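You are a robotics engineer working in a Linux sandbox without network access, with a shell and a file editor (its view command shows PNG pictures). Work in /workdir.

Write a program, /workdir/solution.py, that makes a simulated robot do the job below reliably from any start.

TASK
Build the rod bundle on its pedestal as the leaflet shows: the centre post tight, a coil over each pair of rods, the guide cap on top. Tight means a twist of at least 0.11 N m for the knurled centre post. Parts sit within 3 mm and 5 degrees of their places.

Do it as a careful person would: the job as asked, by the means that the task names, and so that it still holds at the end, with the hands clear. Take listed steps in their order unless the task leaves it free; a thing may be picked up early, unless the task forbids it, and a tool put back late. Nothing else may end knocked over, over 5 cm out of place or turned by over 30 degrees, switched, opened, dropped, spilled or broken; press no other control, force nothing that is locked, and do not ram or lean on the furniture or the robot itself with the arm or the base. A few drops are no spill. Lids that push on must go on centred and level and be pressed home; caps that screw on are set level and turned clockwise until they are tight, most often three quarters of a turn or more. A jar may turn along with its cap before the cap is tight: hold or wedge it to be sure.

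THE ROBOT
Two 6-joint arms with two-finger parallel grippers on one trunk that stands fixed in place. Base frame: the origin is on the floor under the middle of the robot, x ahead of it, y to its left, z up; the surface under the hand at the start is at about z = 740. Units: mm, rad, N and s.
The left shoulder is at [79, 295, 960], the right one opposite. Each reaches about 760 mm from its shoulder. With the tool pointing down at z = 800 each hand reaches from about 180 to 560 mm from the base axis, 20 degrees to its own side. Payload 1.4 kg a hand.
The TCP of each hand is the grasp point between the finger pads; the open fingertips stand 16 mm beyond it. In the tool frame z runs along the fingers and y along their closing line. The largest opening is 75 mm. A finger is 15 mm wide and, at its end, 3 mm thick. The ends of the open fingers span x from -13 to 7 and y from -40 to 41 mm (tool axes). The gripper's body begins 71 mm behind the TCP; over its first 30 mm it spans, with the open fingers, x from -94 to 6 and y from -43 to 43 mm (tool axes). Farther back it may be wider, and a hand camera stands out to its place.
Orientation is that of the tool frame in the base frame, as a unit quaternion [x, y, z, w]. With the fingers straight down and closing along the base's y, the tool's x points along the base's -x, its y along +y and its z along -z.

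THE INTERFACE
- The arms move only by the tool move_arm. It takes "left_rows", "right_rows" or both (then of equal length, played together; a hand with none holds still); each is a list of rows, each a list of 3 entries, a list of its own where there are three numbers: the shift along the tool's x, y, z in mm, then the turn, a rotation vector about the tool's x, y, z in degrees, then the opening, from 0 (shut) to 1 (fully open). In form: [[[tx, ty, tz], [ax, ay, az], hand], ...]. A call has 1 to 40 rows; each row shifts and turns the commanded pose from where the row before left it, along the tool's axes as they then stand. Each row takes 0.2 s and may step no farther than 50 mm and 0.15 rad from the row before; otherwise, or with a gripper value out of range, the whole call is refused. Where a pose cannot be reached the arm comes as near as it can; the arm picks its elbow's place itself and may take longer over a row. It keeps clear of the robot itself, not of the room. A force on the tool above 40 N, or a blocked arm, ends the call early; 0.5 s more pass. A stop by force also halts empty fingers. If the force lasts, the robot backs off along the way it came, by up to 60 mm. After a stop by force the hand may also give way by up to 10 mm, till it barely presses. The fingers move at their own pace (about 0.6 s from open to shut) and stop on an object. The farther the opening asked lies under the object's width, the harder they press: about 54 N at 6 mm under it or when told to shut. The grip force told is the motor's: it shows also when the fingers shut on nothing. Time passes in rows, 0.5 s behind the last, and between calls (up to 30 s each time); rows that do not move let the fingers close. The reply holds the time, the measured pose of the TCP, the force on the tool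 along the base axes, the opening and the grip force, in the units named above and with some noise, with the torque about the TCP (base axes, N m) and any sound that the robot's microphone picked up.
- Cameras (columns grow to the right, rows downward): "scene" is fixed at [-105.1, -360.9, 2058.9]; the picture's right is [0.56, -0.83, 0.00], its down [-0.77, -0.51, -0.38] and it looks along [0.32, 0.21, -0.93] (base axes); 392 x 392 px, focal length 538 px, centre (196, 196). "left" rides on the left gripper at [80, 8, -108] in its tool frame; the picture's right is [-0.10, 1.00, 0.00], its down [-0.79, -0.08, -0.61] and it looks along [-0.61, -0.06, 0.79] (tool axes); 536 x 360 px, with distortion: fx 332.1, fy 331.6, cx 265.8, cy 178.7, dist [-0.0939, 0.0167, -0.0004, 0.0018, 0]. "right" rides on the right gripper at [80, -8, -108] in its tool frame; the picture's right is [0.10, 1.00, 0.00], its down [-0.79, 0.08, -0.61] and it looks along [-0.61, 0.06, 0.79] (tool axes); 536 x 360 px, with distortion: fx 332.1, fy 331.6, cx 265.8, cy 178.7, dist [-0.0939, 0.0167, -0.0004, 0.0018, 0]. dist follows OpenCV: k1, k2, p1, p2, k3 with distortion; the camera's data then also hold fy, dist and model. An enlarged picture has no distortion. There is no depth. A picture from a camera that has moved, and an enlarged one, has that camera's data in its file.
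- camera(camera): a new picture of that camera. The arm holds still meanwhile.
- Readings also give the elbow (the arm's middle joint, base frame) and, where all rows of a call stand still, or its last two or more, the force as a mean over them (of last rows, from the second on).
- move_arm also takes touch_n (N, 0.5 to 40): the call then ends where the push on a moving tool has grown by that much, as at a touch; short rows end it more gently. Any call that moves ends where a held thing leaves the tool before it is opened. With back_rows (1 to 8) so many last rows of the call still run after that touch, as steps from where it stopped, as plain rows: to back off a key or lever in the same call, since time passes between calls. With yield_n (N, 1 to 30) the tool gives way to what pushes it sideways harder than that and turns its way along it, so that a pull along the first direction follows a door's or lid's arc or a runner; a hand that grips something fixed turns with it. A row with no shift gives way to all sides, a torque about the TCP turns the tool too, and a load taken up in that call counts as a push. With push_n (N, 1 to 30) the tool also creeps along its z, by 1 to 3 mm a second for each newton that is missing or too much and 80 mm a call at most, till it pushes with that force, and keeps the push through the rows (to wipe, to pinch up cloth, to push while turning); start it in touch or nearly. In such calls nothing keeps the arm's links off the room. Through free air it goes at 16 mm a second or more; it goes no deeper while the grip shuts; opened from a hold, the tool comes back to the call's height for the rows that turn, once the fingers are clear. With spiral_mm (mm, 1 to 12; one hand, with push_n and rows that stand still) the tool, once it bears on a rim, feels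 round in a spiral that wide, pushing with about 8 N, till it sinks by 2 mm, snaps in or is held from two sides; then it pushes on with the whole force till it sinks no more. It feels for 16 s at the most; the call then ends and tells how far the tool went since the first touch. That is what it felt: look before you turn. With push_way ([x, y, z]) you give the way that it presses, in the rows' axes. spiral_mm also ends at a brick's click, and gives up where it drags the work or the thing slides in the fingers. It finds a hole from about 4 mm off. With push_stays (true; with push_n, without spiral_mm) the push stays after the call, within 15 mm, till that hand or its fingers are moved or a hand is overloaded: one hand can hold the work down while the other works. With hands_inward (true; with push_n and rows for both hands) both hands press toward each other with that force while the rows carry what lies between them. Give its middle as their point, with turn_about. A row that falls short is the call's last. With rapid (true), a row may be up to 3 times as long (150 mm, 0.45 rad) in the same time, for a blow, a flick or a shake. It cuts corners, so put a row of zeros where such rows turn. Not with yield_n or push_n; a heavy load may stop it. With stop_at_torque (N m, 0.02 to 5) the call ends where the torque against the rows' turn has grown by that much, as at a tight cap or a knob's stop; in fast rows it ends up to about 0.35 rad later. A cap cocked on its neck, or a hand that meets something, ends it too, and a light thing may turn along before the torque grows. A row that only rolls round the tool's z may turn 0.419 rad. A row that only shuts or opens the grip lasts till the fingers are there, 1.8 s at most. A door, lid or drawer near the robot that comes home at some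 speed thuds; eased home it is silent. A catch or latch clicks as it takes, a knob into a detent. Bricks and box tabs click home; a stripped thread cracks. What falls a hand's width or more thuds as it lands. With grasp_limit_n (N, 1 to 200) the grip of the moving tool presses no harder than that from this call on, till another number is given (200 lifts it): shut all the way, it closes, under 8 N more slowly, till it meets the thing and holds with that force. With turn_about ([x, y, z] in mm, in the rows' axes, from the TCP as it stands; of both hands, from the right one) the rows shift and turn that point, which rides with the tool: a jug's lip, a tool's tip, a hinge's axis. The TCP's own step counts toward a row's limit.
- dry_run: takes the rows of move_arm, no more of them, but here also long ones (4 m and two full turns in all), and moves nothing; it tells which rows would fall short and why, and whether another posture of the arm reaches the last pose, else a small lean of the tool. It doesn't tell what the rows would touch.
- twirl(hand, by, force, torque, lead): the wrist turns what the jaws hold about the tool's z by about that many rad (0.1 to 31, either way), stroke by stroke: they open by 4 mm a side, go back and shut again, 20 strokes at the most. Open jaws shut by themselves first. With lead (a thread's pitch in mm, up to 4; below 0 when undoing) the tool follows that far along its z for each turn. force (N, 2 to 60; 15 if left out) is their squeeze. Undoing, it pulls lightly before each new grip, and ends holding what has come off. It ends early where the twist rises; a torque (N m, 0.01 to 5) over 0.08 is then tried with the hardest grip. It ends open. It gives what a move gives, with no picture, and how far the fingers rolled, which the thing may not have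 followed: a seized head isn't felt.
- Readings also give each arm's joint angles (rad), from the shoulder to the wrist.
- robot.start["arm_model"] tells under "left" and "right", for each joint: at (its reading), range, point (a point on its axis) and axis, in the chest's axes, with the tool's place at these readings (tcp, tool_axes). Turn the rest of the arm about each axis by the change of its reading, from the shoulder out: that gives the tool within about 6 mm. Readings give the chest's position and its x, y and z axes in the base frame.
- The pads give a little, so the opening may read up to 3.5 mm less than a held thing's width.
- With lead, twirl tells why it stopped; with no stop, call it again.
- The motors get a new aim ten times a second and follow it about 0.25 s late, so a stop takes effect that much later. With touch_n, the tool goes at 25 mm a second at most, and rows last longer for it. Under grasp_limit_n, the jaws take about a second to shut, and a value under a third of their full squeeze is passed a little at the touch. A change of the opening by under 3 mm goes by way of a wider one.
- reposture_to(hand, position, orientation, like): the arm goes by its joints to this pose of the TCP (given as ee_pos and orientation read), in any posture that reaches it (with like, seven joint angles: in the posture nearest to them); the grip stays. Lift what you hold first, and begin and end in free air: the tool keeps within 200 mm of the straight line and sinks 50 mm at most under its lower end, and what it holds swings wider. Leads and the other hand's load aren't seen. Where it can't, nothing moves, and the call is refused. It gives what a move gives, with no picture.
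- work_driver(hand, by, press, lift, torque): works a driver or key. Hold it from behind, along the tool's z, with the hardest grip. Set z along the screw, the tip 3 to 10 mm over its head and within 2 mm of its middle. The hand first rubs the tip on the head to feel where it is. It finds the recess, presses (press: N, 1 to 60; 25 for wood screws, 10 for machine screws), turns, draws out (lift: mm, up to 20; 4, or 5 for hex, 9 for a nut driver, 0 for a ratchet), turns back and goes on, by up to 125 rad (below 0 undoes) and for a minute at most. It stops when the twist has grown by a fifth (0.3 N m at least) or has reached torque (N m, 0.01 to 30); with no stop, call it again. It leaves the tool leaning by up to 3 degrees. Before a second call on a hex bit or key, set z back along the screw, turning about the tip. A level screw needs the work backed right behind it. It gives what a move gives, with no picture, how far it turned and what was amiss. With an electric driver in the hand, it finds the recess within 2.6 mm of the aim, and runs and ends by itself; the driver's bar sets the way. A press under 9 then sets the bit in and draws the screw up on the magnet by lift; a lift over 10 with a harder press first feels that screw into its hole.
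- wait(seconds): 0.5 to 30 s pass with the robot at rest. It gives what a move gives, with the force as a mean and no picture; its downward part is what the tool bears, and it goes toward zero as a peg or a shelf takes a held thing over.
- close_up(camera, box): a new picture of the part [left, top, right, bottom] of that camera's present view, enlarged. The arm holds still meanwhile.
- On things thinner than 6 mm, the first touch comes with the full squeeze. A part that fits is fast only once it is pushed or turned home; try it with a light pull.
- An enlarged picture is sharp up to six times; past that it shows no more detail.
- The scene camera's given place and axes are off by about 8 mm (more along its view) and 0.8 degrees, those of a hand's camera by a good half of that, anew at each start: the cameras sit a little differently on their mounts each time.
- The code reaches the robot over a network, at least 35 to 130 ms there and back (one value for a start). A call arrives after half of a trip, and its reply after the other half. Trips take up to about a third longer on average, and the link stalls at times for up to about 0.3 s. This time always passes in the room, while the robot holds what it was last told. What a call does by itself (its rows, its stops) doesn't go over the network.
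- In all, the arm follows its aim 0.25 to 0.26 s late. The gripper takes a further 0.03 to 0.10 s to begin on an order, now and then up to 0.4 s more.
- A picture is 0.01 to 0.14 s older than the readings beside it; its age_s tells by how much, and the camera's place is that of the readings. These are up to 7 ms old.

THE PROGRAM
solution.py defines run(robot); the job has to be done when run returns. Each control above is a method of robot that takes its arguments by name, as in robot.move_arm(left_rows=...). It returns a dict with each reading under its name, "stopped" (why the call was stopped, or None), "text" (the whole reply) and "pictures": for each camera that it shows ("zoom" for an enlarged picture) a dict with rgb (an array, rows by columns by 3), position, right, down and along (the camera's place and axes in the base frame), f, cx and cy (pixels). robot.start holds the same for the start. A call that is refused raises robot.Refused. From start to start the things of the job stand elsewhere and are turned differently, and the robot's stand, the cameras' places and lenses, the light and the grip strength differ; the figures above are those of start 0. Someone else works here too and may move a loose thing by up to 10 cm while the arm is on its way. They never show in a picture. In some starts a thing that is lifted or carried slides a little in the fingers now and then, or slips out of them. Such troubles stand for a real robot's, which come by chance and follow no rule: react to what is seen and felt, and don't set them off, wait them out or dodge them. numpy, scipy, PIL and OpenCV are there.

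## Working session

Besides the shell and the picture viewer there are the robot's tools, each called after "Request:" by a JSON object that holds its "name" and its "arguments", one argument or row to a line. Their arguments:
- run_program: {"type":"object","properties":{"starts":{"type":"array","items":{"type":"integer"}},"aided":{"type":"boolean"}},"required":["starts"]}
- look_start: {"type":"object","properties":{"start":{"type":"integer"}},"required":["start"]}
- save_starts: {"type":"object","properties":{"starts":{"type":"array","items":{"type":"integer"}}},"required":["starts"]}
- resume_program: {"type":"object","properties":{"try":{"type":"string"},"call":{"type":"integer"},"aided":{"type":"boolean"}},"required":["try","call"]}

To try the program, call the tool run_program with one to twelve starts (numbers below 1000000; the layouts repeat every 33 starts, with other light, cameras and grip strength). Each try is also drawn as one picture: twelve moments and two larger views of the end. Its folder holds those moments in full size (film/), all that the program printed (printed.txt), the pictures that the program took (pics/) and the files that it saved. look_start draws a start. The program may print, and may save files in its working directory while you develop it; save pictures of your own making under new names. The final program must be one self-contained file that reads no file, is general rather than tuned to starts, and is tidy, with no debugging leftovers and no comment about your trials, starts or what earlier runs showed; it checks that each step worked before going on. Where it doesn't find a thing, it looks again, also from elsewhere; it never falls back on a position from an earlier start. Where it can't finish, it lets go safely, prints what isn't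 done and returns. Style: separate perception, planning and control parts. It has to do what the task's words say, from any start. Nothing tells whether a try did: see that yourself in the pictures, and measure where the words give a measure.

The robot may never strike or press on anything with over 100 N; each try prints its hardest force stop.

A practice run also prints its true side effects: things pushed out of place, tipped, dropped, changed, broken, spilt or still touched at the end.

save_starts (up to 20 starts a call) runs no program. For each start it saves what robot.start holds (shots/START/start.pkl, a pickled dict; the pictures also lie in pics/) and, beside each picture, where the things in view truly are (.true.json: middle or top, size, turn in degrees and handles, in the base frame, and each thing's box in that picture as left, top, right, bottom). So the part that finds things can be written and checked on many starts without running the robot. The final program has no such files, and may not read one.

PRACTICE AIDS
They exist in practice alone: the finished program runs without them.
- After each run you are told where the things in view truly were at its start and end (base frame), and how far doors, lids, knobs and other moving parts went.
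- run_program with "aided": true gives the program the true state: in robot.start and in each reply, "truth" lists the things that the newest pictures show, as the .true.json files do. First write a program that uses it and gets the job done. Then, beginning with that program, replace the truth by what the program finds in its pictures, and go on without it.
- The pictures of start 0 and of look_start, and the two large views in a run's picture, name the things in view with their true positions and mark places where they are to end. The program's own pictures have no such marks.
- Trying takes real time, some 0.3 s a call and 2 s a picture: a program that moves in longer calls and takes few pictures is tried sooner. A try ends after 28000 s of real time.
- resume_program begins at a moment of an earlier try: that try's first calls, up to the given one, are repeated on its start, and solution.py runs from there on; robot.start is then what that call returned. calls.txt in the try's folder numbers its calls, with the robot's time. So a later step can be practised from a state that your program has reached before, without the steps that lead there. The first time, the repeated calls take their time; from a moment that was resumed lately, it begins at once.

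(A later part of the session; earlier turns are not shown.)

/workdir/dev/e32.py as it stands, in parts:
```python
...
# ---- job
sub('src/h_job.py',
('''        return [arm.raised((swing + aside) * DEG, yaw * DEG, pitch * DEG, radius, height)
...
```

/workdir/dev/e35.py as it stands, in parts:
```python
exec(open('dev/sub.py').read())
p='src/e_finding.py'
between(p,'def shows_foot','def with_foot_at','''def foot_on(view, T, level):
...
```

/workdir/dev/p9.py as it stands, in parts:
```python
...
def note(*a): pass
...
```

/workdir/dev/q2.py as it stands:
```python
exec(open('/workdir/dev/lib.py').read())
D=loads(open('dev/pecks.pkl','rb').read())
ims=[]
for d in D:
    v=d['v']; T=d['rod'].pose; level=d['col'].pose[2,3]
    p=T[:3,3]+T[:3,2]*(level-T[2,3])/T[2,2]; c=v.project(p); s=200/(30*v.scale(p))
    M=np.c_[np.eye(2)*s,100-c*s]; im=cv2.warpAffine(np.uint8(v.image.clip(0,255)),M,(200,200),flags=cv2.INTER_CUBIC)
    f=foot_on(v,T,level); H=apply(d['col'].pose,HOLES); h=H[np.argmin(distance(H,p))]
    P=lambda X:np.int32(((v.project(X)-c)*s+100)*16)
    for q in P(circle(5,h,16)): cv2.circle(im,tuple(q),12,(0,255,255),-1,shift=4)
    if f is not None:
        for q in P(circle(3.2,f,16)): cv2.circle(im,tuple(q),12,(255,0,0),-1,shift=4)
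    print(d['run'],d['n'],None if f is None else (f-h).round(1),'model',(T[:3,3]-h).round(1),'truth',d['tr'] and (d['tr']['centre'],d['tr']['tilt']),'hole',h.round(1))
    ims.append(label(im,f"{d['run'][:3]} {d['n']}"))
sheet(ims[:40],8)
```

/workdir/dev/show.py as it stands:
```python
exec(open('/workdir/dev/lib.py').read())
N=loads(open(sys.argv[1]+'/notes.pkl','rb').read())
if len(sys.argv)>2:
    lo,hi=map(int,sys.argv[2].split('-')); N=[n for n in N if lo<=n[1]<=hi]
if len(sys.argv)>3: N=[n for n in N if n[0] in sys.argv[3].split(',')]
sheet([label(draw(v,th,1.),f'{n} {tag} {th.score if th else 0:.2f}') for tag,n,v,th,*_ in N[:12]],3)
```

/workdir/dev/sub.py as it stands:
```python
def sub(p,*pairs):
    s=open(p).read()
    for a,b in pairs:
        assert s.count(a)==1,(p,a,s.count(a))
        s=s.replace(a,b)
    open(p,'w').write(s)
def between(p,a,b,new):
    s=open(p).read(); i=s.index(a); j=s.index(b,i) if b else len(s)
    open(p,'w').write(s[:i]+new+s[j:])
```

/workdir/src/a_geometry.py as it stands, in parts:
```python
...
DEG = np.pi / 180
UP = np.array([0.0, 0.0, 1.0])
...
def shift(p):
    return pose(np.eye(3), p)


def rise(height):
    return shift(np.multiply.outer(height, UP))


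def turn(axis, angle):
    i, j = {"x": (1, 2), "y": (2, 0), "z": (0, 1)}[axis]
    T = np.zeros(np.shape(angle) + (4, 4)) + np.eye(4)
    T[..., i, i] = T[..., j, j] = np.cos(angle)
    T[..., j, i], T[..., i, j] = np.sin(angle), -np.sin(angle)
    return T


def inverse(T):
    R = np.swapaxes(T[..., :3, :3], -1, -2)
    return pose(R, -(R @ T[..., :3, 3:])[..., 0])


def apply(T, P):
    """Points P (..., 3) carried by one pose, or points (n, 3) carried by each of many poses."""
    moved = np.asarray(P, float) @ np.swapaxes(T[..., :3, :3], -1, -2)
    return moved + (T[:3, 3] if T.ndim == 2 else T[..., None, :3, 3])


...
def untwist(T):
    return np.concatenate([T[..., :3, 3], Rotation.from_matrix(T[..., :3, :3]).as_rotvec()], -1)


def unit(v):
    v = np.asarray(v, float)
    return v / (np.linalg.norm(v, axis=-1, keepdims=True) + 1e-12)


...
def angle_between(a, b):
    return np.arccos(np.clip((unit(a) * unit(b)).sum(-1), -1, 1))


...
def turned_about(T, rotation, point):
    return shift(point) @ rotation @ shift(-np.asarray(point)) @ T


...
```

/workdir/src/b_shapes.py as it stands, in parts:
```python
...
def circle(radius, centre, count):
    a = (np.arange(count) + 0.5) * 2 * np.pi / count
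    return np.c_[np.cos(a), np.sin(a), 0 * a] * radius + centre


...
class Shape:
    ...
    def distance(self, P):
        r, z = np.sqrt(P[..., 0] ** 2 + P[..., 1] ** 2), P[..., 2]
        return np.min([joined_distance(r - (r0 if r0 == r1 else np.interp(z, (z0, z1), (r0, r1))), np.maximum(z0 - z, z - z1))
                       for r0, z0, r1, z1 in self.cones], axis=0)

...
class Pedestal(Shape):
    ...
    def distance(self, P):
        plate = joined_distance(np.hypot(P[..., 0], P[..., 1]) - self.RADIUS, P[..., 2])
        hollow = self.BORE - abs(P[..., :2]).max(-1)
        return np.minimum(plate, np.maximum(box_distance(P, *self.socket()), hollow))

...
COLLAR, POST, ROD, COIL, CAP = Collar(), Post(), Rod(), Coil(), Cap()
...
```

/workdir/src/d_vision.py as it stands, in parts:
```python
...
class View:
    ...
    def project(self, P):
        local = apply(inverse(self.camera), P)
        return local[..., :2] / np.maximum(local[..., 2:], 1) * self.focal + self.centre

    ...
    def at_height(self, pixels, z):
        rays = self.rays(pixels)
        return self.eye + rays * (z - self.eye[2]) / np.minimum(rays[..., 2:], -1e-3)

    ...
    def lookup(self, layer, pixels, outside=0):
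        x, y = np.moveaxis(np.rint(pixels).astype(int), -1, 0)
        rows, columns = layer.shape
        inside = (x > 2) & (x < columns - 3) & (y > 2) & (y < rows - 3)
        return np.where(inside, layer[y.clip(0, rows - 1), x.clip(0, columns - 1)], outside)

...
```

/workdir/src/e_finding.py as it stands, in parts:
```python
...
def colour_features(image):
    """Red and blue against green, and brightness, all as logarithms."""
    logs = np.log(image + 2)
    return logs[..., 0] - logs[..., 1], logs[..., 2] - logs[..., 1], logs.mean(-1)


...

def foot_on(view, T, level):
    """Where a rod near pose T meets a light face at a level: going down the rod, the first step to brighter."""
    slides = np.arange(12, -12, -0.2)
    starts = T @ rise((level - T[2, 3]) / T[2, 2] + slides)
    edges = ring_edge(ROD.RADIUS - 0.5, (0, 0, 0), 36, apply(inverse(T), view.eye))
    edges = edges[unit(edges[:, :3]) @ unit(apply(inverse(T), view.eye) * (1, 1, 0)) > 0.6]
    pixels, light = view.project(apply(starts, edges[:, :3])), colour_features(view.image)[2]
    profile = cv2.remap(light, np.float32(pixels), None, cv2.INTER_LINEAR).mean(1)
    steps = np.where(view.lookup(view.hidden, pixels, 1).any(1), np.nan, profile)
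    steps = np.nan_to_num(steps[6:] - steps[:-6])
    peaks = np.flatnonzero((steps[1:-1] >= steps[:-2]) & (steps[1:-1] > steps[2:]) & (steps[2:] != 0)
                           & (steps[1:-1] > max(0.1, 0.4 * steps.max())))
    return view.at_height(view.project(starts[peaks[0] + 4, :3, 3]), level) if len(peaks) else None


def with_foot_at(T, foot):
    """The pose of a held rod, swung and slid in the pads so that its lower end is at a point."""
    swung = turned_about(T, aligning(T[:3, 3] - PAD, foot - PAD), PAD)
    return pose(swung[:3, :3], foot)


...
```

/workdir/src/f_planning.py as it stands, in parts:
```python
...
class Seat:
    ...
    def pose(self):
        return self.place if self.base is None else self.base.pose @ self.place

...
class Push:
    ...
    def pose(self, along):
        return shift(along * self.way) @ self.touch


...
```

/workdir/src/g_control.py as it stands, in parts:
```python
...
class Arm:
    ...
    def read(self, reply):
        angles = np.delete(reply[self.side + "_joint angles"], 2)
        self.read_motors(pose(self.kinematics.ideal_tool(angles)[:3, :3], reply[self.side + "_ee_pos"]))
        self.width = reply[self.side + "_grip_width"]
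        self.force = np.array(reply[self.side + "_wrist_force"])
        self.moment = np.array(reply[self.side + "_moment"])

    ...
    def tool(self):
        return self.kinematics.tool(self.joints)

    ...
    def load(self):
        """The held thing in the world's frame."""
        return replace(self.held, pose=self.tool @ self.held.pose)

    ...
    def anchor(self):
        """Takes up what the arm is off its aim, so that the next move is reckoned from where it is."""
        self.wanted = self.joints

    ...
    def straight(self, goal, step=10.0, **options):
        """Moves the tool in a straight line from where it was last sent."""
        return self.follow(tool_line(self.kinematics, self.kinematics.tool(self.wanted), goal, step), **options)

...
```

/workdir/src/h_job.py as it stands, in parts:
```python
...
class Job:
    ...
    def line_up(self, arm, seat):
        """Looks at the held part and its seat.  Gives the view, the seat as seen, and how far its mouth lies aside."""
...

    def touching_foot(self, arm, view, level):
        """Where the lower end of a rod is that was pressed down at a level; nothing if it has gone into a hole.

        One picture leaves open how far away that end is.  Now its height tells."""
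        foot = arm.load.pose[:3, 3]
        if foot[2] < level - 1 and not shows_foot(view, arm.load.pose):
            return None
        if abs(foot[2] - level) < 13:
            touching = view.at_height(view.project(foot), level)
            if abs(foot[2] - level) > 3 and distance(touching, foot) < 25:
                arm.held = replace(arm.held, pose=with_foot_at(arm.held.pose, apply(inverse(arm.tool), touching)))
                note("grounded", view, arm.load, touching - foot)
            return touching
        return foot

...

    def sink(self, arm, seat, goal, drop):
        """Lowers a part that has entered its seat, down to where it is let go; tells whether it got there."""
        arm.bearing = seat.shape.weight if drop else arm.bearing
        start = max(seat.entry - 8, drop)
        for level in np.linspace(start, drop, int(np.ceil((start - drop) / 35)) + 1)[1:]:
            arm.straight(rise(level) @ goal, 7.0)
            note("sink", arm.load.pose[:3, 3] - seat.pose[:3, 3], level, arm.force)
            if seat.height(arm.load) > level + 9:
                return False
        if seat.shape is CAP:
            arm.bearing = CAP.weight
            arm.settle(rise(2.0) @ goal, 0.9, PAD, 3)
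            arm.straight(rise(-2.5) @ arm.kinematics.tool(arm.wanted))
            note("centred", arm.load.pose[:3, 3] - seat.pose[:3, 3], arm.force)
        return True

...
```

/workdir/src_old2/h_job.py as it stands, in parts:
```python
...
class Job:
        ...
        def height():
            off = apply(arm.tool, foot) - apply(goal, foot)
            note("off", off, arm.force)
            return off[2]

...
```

View /workdir/v/a.png

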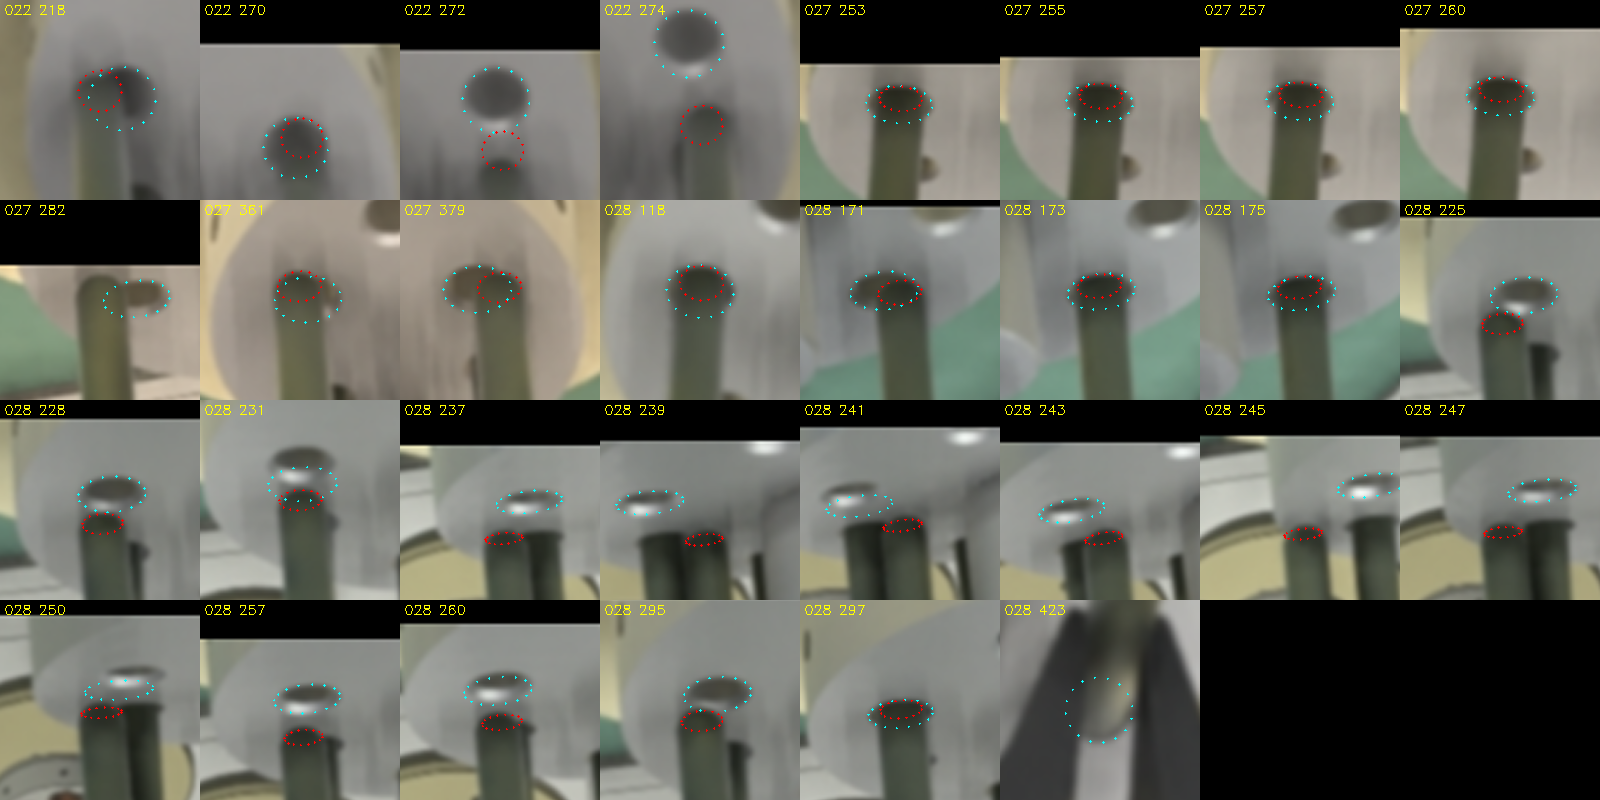

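```bash
cd /workdir && cat > dev/e36.py <<'E'
exec(open('dev/sub.py').read())
p='src/e_finding.py'
between(p,'def foot_on','def with_foot_at','''def foot_on(view, T, level):
    """Where a rod near pose T meets a light face at a level: going down the rod, the first step to brighter."""
    eye = apply(inverse(T), view.eye)
    rim = circle(ROD.RADIUS - 0.5, (0, 0, 0), 36)
    feet = T @ rise((level - T[2, 3]) / T[2, 2] + np.arange(12, -12, -0.2))
    pixels = view.project(apply(feet, rim[unit(rim) @ unit(eye * (1, 1, 0)) > 0.6]))
    light = cv2.remap(colour_features(view.image)[2], np.float32(pixels), None, cv2.INTER_LINEAR,
                      borderMode=cv2.BORDER_REPLICATE).mean(1)
    steps = light[6:] - light[:-6]
    peaks = 4 + np.flatnonzero((steps[1:-1] >= steps[:-2]) & (steps[1:-1] > steps[2:])
                               & (steps[1:-1] > max(0.1, 0.4 * steps.max())))
    if not len(peaks) or view.lookup(view.hidden, pixels[max(peaks[0] - 12, 0):peaks[0] + 5]).any():
        return None
    return view.at_height(view.project(feet[peaks[0], :3, 3]), level)


''')
p='src/h_job.py'
between(p,'    def touching_foot','    def sink','''    def stand_beside(self, arm, view, mouth):
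        """Where a rod that was pressed down stands, if it is seen to have missed the hole."""
        foot, end = arm.load.pose[:3, 3], foot_on(view, arm.load.pose, mouth[2])
        note("foot", None if end is None else end - mouth, foot - mouth)
        if end is None or distance(end, mouth) < (4.5 if foot[2] < mouth[2] - 7 else 2.3):
            return None
        if 10 < distance(end, foot) < 30:
            swung = apply(inverse(arm.tool), end + 4 * unit(foot - end))
            arm.held = replace(arm.held, pose=with_foot_at(arm.held.pose, swung))
            note("grounded", view, arm.load, end - foot)
        return end

    def enter(self, arm, seat):
        """Pecks with the held part until it sinks into its seat; a look at each miss corrects the aim.

        Gives the seat as it was last seen and the pose of the tool for it, or nothing."""
        before = arm.load
        view, seen, aside = self.line_up(arm, seat)
        aim = shift(aside) @ rise(seat.entry) @ seen.pose @ inverse(arm.held.pose)
        inside, lowest = max(seat.entry - 5, seat.entry / 2, 3), aim[2, 3] - 10
        arm.anchor()
        for peck in range(self.PECKS):
            if distance(arm.load.middle, before.middle) > 5 or angle_between(arm.load.pose[:3, 2], before.pose[:3, 2]) > 4 * DEG:
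                break
            arm.peck(aim)
            note("peck", arm.load.pose[:3, 3] - (rise(seat.entry) @ seen.pose)[:3, 3], arm.force)
            before = arm.load
            if seat.shape is ROD or seen.height(arm.load) >= inside + 2.5:
                view, seen, aside = self.line_up(arm, seat)
            mouth = apply(seen.pose, seat.shape.foot + UP * seat.entry) + aside
            in_air = seen.height(arm.load) > seat.entry + 2.5 and arm.tool[2, 3] < aim[2, 3] - 3
            beside = self.stand_beside(arm, view, mouth) if seat.shape is ROD and not in_air else None
            if beside is None and inside <= seen.height(arm.load) < (seat.entry + 2 if seat.shape is ROD else inside + 2.5):
                aim_low, before = rise(-10.0) @ aim, None
                arm.straight(aim_low)
                note("more", arm.load.pose[:3, 3] - (rise(seat.entry) @ seen.pose)[:3, 3], arm.force)
                before = arm.load
                if seat.shape is ROD or seen.height(arm.load) >= inside:
                    view, seen, aside = self.line_up(arm, seat)
            if beside is None and seen.height(arm.load) < inside:
                return seen, shift(-aside / 2) @ rise(-seat.entry) @ aim
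            if in_air:
                aim = rise(max(-4.0, lowest - aim[2, 3])) @ aim
            foot = apply(arm.load.pose, seat.shape.foot)
            stray = 1.1 * np.sqrt(max(peck - 1, 0)) * turn("z", 2.4 * peck)[:3, 0]
            miss = ((foot if beside is None else beside) - mouth - stray) * (1, 1, 0)
            yaw = untwist(inverse(arm.load.pose) @ seen.pose)[5]
            note("miss", miss, yaw / DEG, beside is None, in_air)
            aim = shift(-miss) @ turned_about(aim, turn("z", yaw), foot)
        return None, None

''')
E
python dev/e36.py; python dev/q2.py | grep -c None; python dev/show.py runs/028_start38 328-356 search,stray1,stray2,above
```

```text
5
```

View /workdir/v/a.png

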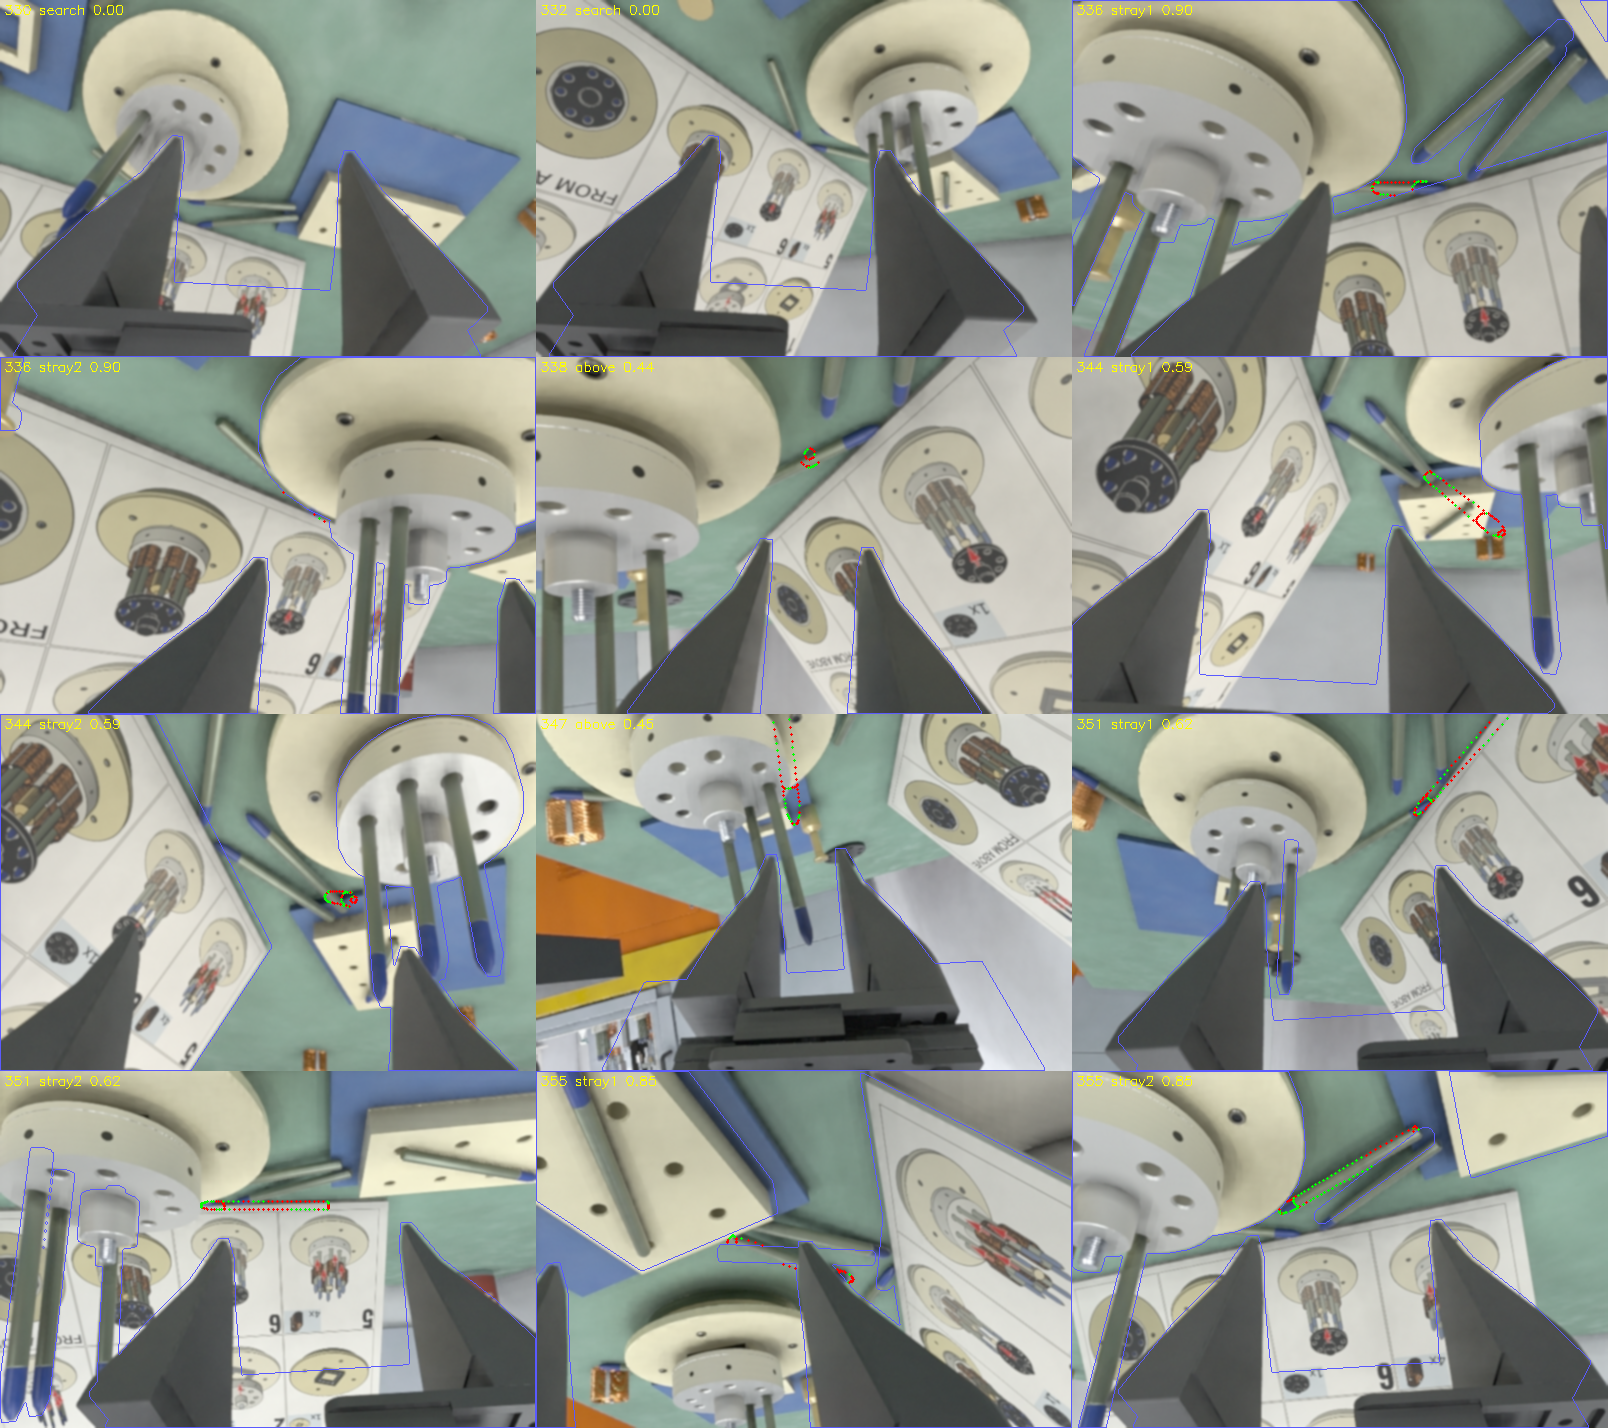

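```bash
cd /workdir && python - <<'E'
import pickle,numpy as np
start,log=pickle.load(open('runs/028_start38/log.pkl','rb'))
for i in range(383,401):
    n,k,r=log[i-1]
    T=[t for t in r.get('truth',[]) if 'tipped' in t['name'] and t['centre'][1]>40]
    print(i,n,{a:b for a,b in k.items() if 'rows' not in a},len(k.get('left_rows',[])),r.get('t'),r.get('left_ee_pos'),r.get('left_grip_width'),r.get('left_grip_force'),[(t['centre'],t['yaw'],t['tilt']) for t in T], r.get('stopped'))
E
python dev/show.py runs/028_start38 375-423 search,stray1,stray2,above,swung,held
```

```text
383 close_up {'camera': 'left', 'box': [88, 0, 454, 245]} 0 None None None None [([501.0, 113.0, 770.0], -13.0, 90)] None
384 move_arm {} 3 714.5 [515.4, 159.5, 805.2] 31.2 0.0 [([501.0, 113.0, 770.0], -13.0, 90)] None
385 move_arm {} 4 715.9 [515.5, 159.3, 785.2] 31.2 0.1 [([501.0, 113.0, 770.0], -13.0, 90)] None
386 move_arm {} 2 716.9 [512.2, 159.4, 783.1] 31.3 0.3 [([501.0, 113.0, 770.0], -13.0, 90)] None
387 move_arm {} 1 717.8 [511.2, 158.4, 782.0] 31.1 0.0 [([501.0, 113.0, 770.0], -13.0, 90)] None
388 move_arm {'grasp_limit_n': 200} 1 718.8 [510.3, 158.7, 781.7] 6.3 56.9 [([500.0, 113.0, 770.0], -11.0, 90)] None
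389 move_arm {} 1 719.6 [510.8, 159.2, 782.9] 6.3 57.4 [([500.0, 113.0, 770.0], -10.0, 90)] None
390 move_arm {} 5 721.3 [505.3, 160.8, 819.4] 6.3 57.3 [([494.0, 114.0, 806.0], -10.0, 90)] None
391 move_arm {'grasp_limit_n': 1.5} 1 722.1 [506.1, 160.2, 821.4] 7.1 6.2 [([495.0, 113.0, 809.0], -9.0, 90)] None
392 move_arm {} 27 728.1 [506.2, 160.7, 907.3] 7.1 5.1 [([495.0, 113.0, 894.0], -10.0, 90)] None
393 move_arm {'grasp_limit_n': 200} 1 729.0 [506.9, 160.9, 909.0] 6.4 56.8 [([496.0, 113.0, 896.0], -10.0, 90)] None
394 close_up {'camera': 'left', 'box': [0, 0, 536, 360]} 0 None None None None [([496.0, 113.0, 896.0], -10.0, 90)] None
395 move_arm {} 8 733.0 [489.7, 82.6, 924.0] 6.4 56.2 [([469.0, 66.0, 878.0], -111.0, 48)] None
396 move_arm {} 1 734.0 [490.6, 82.5, 928.2] 14.3 0.1 [([472.0, 74.0, 770.0], 137.0, 90)] None
397 move_arm {} 1 735.0 [491.9, 82.1, 927.0] 0.2 39.6 [([472.0, 74.0, 770.0], 137.0, 90)] None
398 move_arm {} 4 736.6 [482.3, 40.8, 909.8] 0.2 39.3 [([472.0, 74.0, 770.0], 137.0, 90)] None
399 close_up {'camera': 'left', 'box': [91, 0, 453, 243]} 0 None None None None [([472.0, 74.0, 770.0], 137.0, 90)] None
400 move_arm {} 2 737.7 [482.3, 41.1, 910.0] 0.2 39.0 [([472.0, 74.0, 770.0], 137.0, 90)] None
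```

View /workdir/v/a.png

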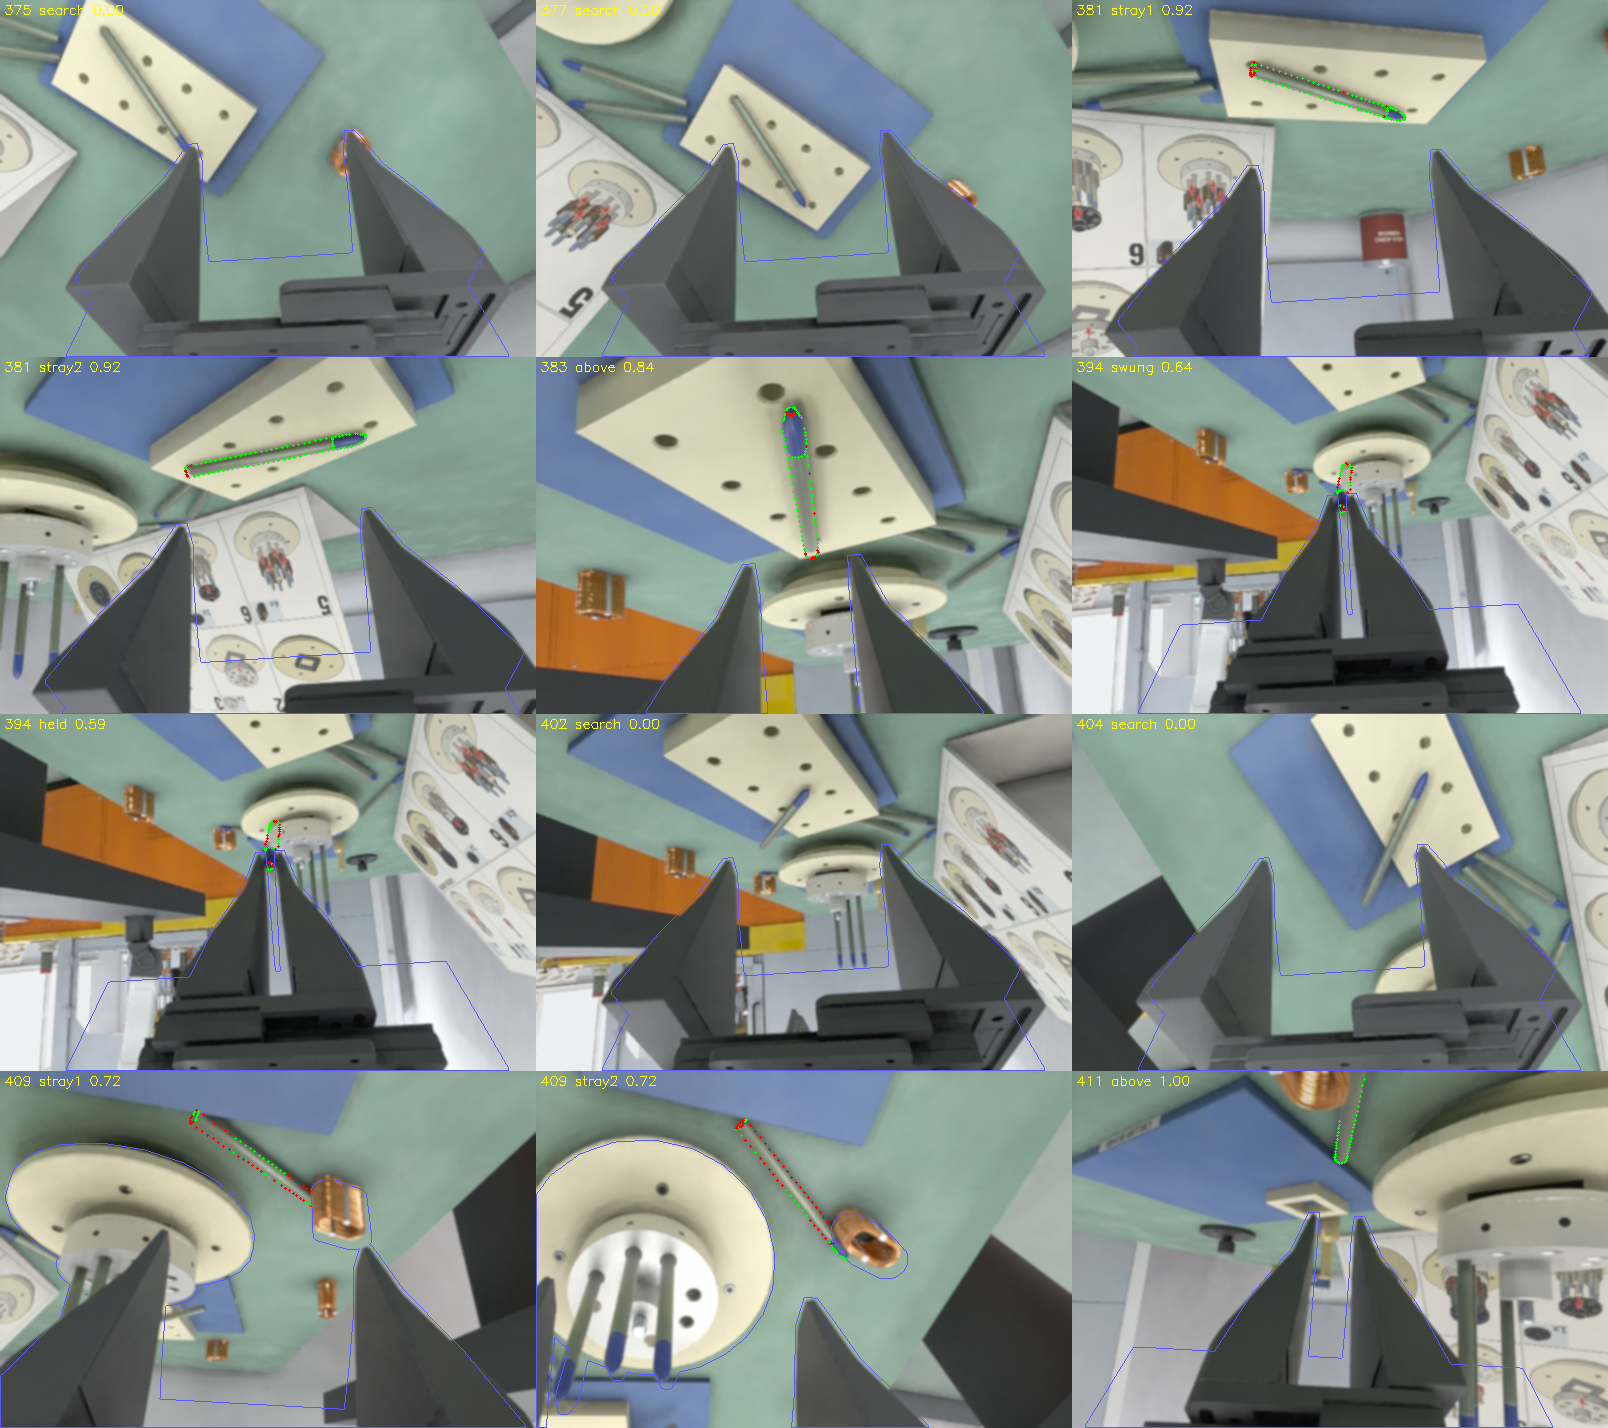

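```bash
cd /workdir && cat dev/world.py; echo ------; cat dev/p6.py; echo -----; cat dev/p5.py | head -40; echo ----; cat dev/p7.py dev/p8.py | head -70
```

```text
exec(open('/workdir/dev/lib.py').read())
class R: n=0;t=0
ROBOT=R()
def truth_of(n):
    out=[]
    for f in sorted(glob.glob(f'/workdir/shots/{n}/pics/*.true.json')):
        for t in json.load(open(f))['things']:
            if not any(o['name']==t['name'] and o['centre']==t['centre'] for o in out): out.append(t)
    return out
def world(n):
    class Fake: start=pickle.load(open(f'/workdir/shots/{n}/start.pkl','rb'))
    job=Job(Fake); sc=job.scene; T=truth_of(n)
    get=lambda s:[t for t in T if s in t['name']]
    rods=get('tipped rod'); mid=np.mean([r['centre'] for r in rods],0)
    ped=get('pedestal'); P=np.array(ped[0]['centre'][:2]) if ped else np.array(get('rod board')[0]['centre'][:2])+(0,-215)
    job.pedestal=Thing(PEDESTAL,shift((*P,772)),fitted=True)
    sc.things=[job.pedestal,Thing(LEAFLET,shift((P[0]+155,P[1],740)),fitted=True),Thing(RACK,shift((mid[0],mid[1],766))@turn('z',(rods[0]['yaw']+90)*DEG))]
    for name,shape in(('tipped rod',ROD),('collar',COLLAR),('post',POST),('coil',COIL),('cap',CAP)):
        for t in get(name):
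            R_=turn('z',(t['yaw']+(90 if shape is COIL and 0 else 0))*DEG)@turn('y',t['tilt']*DEG)
            sc.things.append(Thing(shape,shift(t['centre'])@R_@shift(-shape.middle)))
    sc.bounds=np.array([(170,-750),(1000,640)])
    return job
------
exec(open('/workdir/dev/lib.py').read())
def note(*a): pass
n,job=loads(open('runs/027_start58/job_385.pkl','rb').read())
sc=job.scene; arms=job.arms
print([(t.shape.name,t.middle.round(0),t.fitted) for t in sc.things], sc.bounds)
E=Scene(); E.bounds=sc.bounds
G=all_grasps(arms,ROD); G=[g for g in G if g.cost>=2]
print(len(G))
for y in (-300,-150,0,150):
  for x in (250,350,450,520,580,640):
    out=[]
    for h in range(0,360,30):
        T=shift((x,y,TABLE_Z+3.7))@turn('z',h*DEG)@turn('y',90*DEG)@rise(-60.)
        g=cheapest(that_take(E,G,Thing(ROD,T)))
        out.append(f'{g.cost:4.0f}')
    print(x,y,' '.join(out))
-----
exec(open('/workdir/dev/world.py').read())
class Fake: start=pickle.load(open(f'/workdir/shots/29/start.pkl','rb'))
n,job=loads(open('runs/024_start29/job_449.pkl','rb').read(),Fake)
for a in job.arms: a.shunned=[]; a.first_view=View(Fake.start['pictures'][a.side],None)
for s in job.seats[COIL]+job.seats[CAP]:
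    t=time.time(); point=(s.part.middle+s.base.middle)/2
    arm,q=plan_look(job.scene,job.nearest(point),[s.part],point,[])
    v=arm.reseat(arm.first_view,q); print(s.shape.name,s.pose[:3,3],arm.side,v.eye-point,[len(visible_edges(job.among(v,th),th.shape,th.pose)) for th in [s.part]+job.scene.bases],round(time.time()-t,1))
    for off in ((-2,2),(2,-2),(2.9,0),(-2,-2)):
        s.part.pose=s.pose@shift((*off,0)); t=time.time(); p=plan_correction(job.scene,job.arms,s,0)
        print('   ',off,p and (p.arm and p.arm.side,round(p.cost,1),p.way,round(p.length,1),p.arm and p.touch[:3,2]),round(time.time()-t,1))
    s.part.pose=s.pose
t=time.time(); parts=[s.part for s in job.seats[COIL]+job.seats[CAP]]; plan_look(job.scene,job.arms,parts,point,[]); print(time.time()-t)
----
exec(open('/workdir/dev/lib.py').read())
n,job=loads(open('runs/027_start51/job_53.pkl','rb').read())
print(job.scene.bounds)
start,log=pickle.load(open('runs/027_start51/log.pkl','rb'))
arm=job.arms[1]
for i,(nm,k,r) in enumerate(log):
    if i>=53 and nm=='move_arm':
        q=np.delete(r['right_joint angles'],2); S=arm_spheres(arm.kinematics,q); H=hand_spheres(arm,q,75.)
        print(i+1,bool(r['stopped']),q,r['right_elbow'],S[[0,2,4,6],:3].round(0).tolist(),(H[:,1]-H[:,3]).min().round(0))
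print(log[54][2]['text'])
exec(open('/workdir/dev/lib.py').read())
import glob
ims=[]
for run in sorted(glob.glob('runs/0[12]*')):
    try: N=loads(open(run+'/notes.pkl','rb').read())
    except Exception as e: continue
    last=None
    for tag,n,v,th,*_ in N:
        if tag=='inspect' and th is not None and th.shape is RACK and n!=last:
            last=n
            pal=Palette([v]); v=copy(v); light=colour_features(v.image)[2]
            v.hidden=cv2.dilate(cv2.morphologyEx(np.uint8((v.hidden>0)&(light<4.5)),cv2.MORPH_OPEN,np.ones((25,25),np.uint8)),np.ones((7,7),np.uint8))
            for pl in (RACK.PLACES,RACK.PLACES[:0]):
                t=time.time(); f=find_rack(v,pal.masks(v),th.middle+(60,-70,0),pl)
                print(run,n,'was',th.middle,round(th.score,2),th.found,'now',f.middle,round(f.score,2),f.found,round(f.tilt/DEG,1),round(time.time()-t,1))
                ims+=[draw(v,f,.7)]
sheet(ims,4)
```

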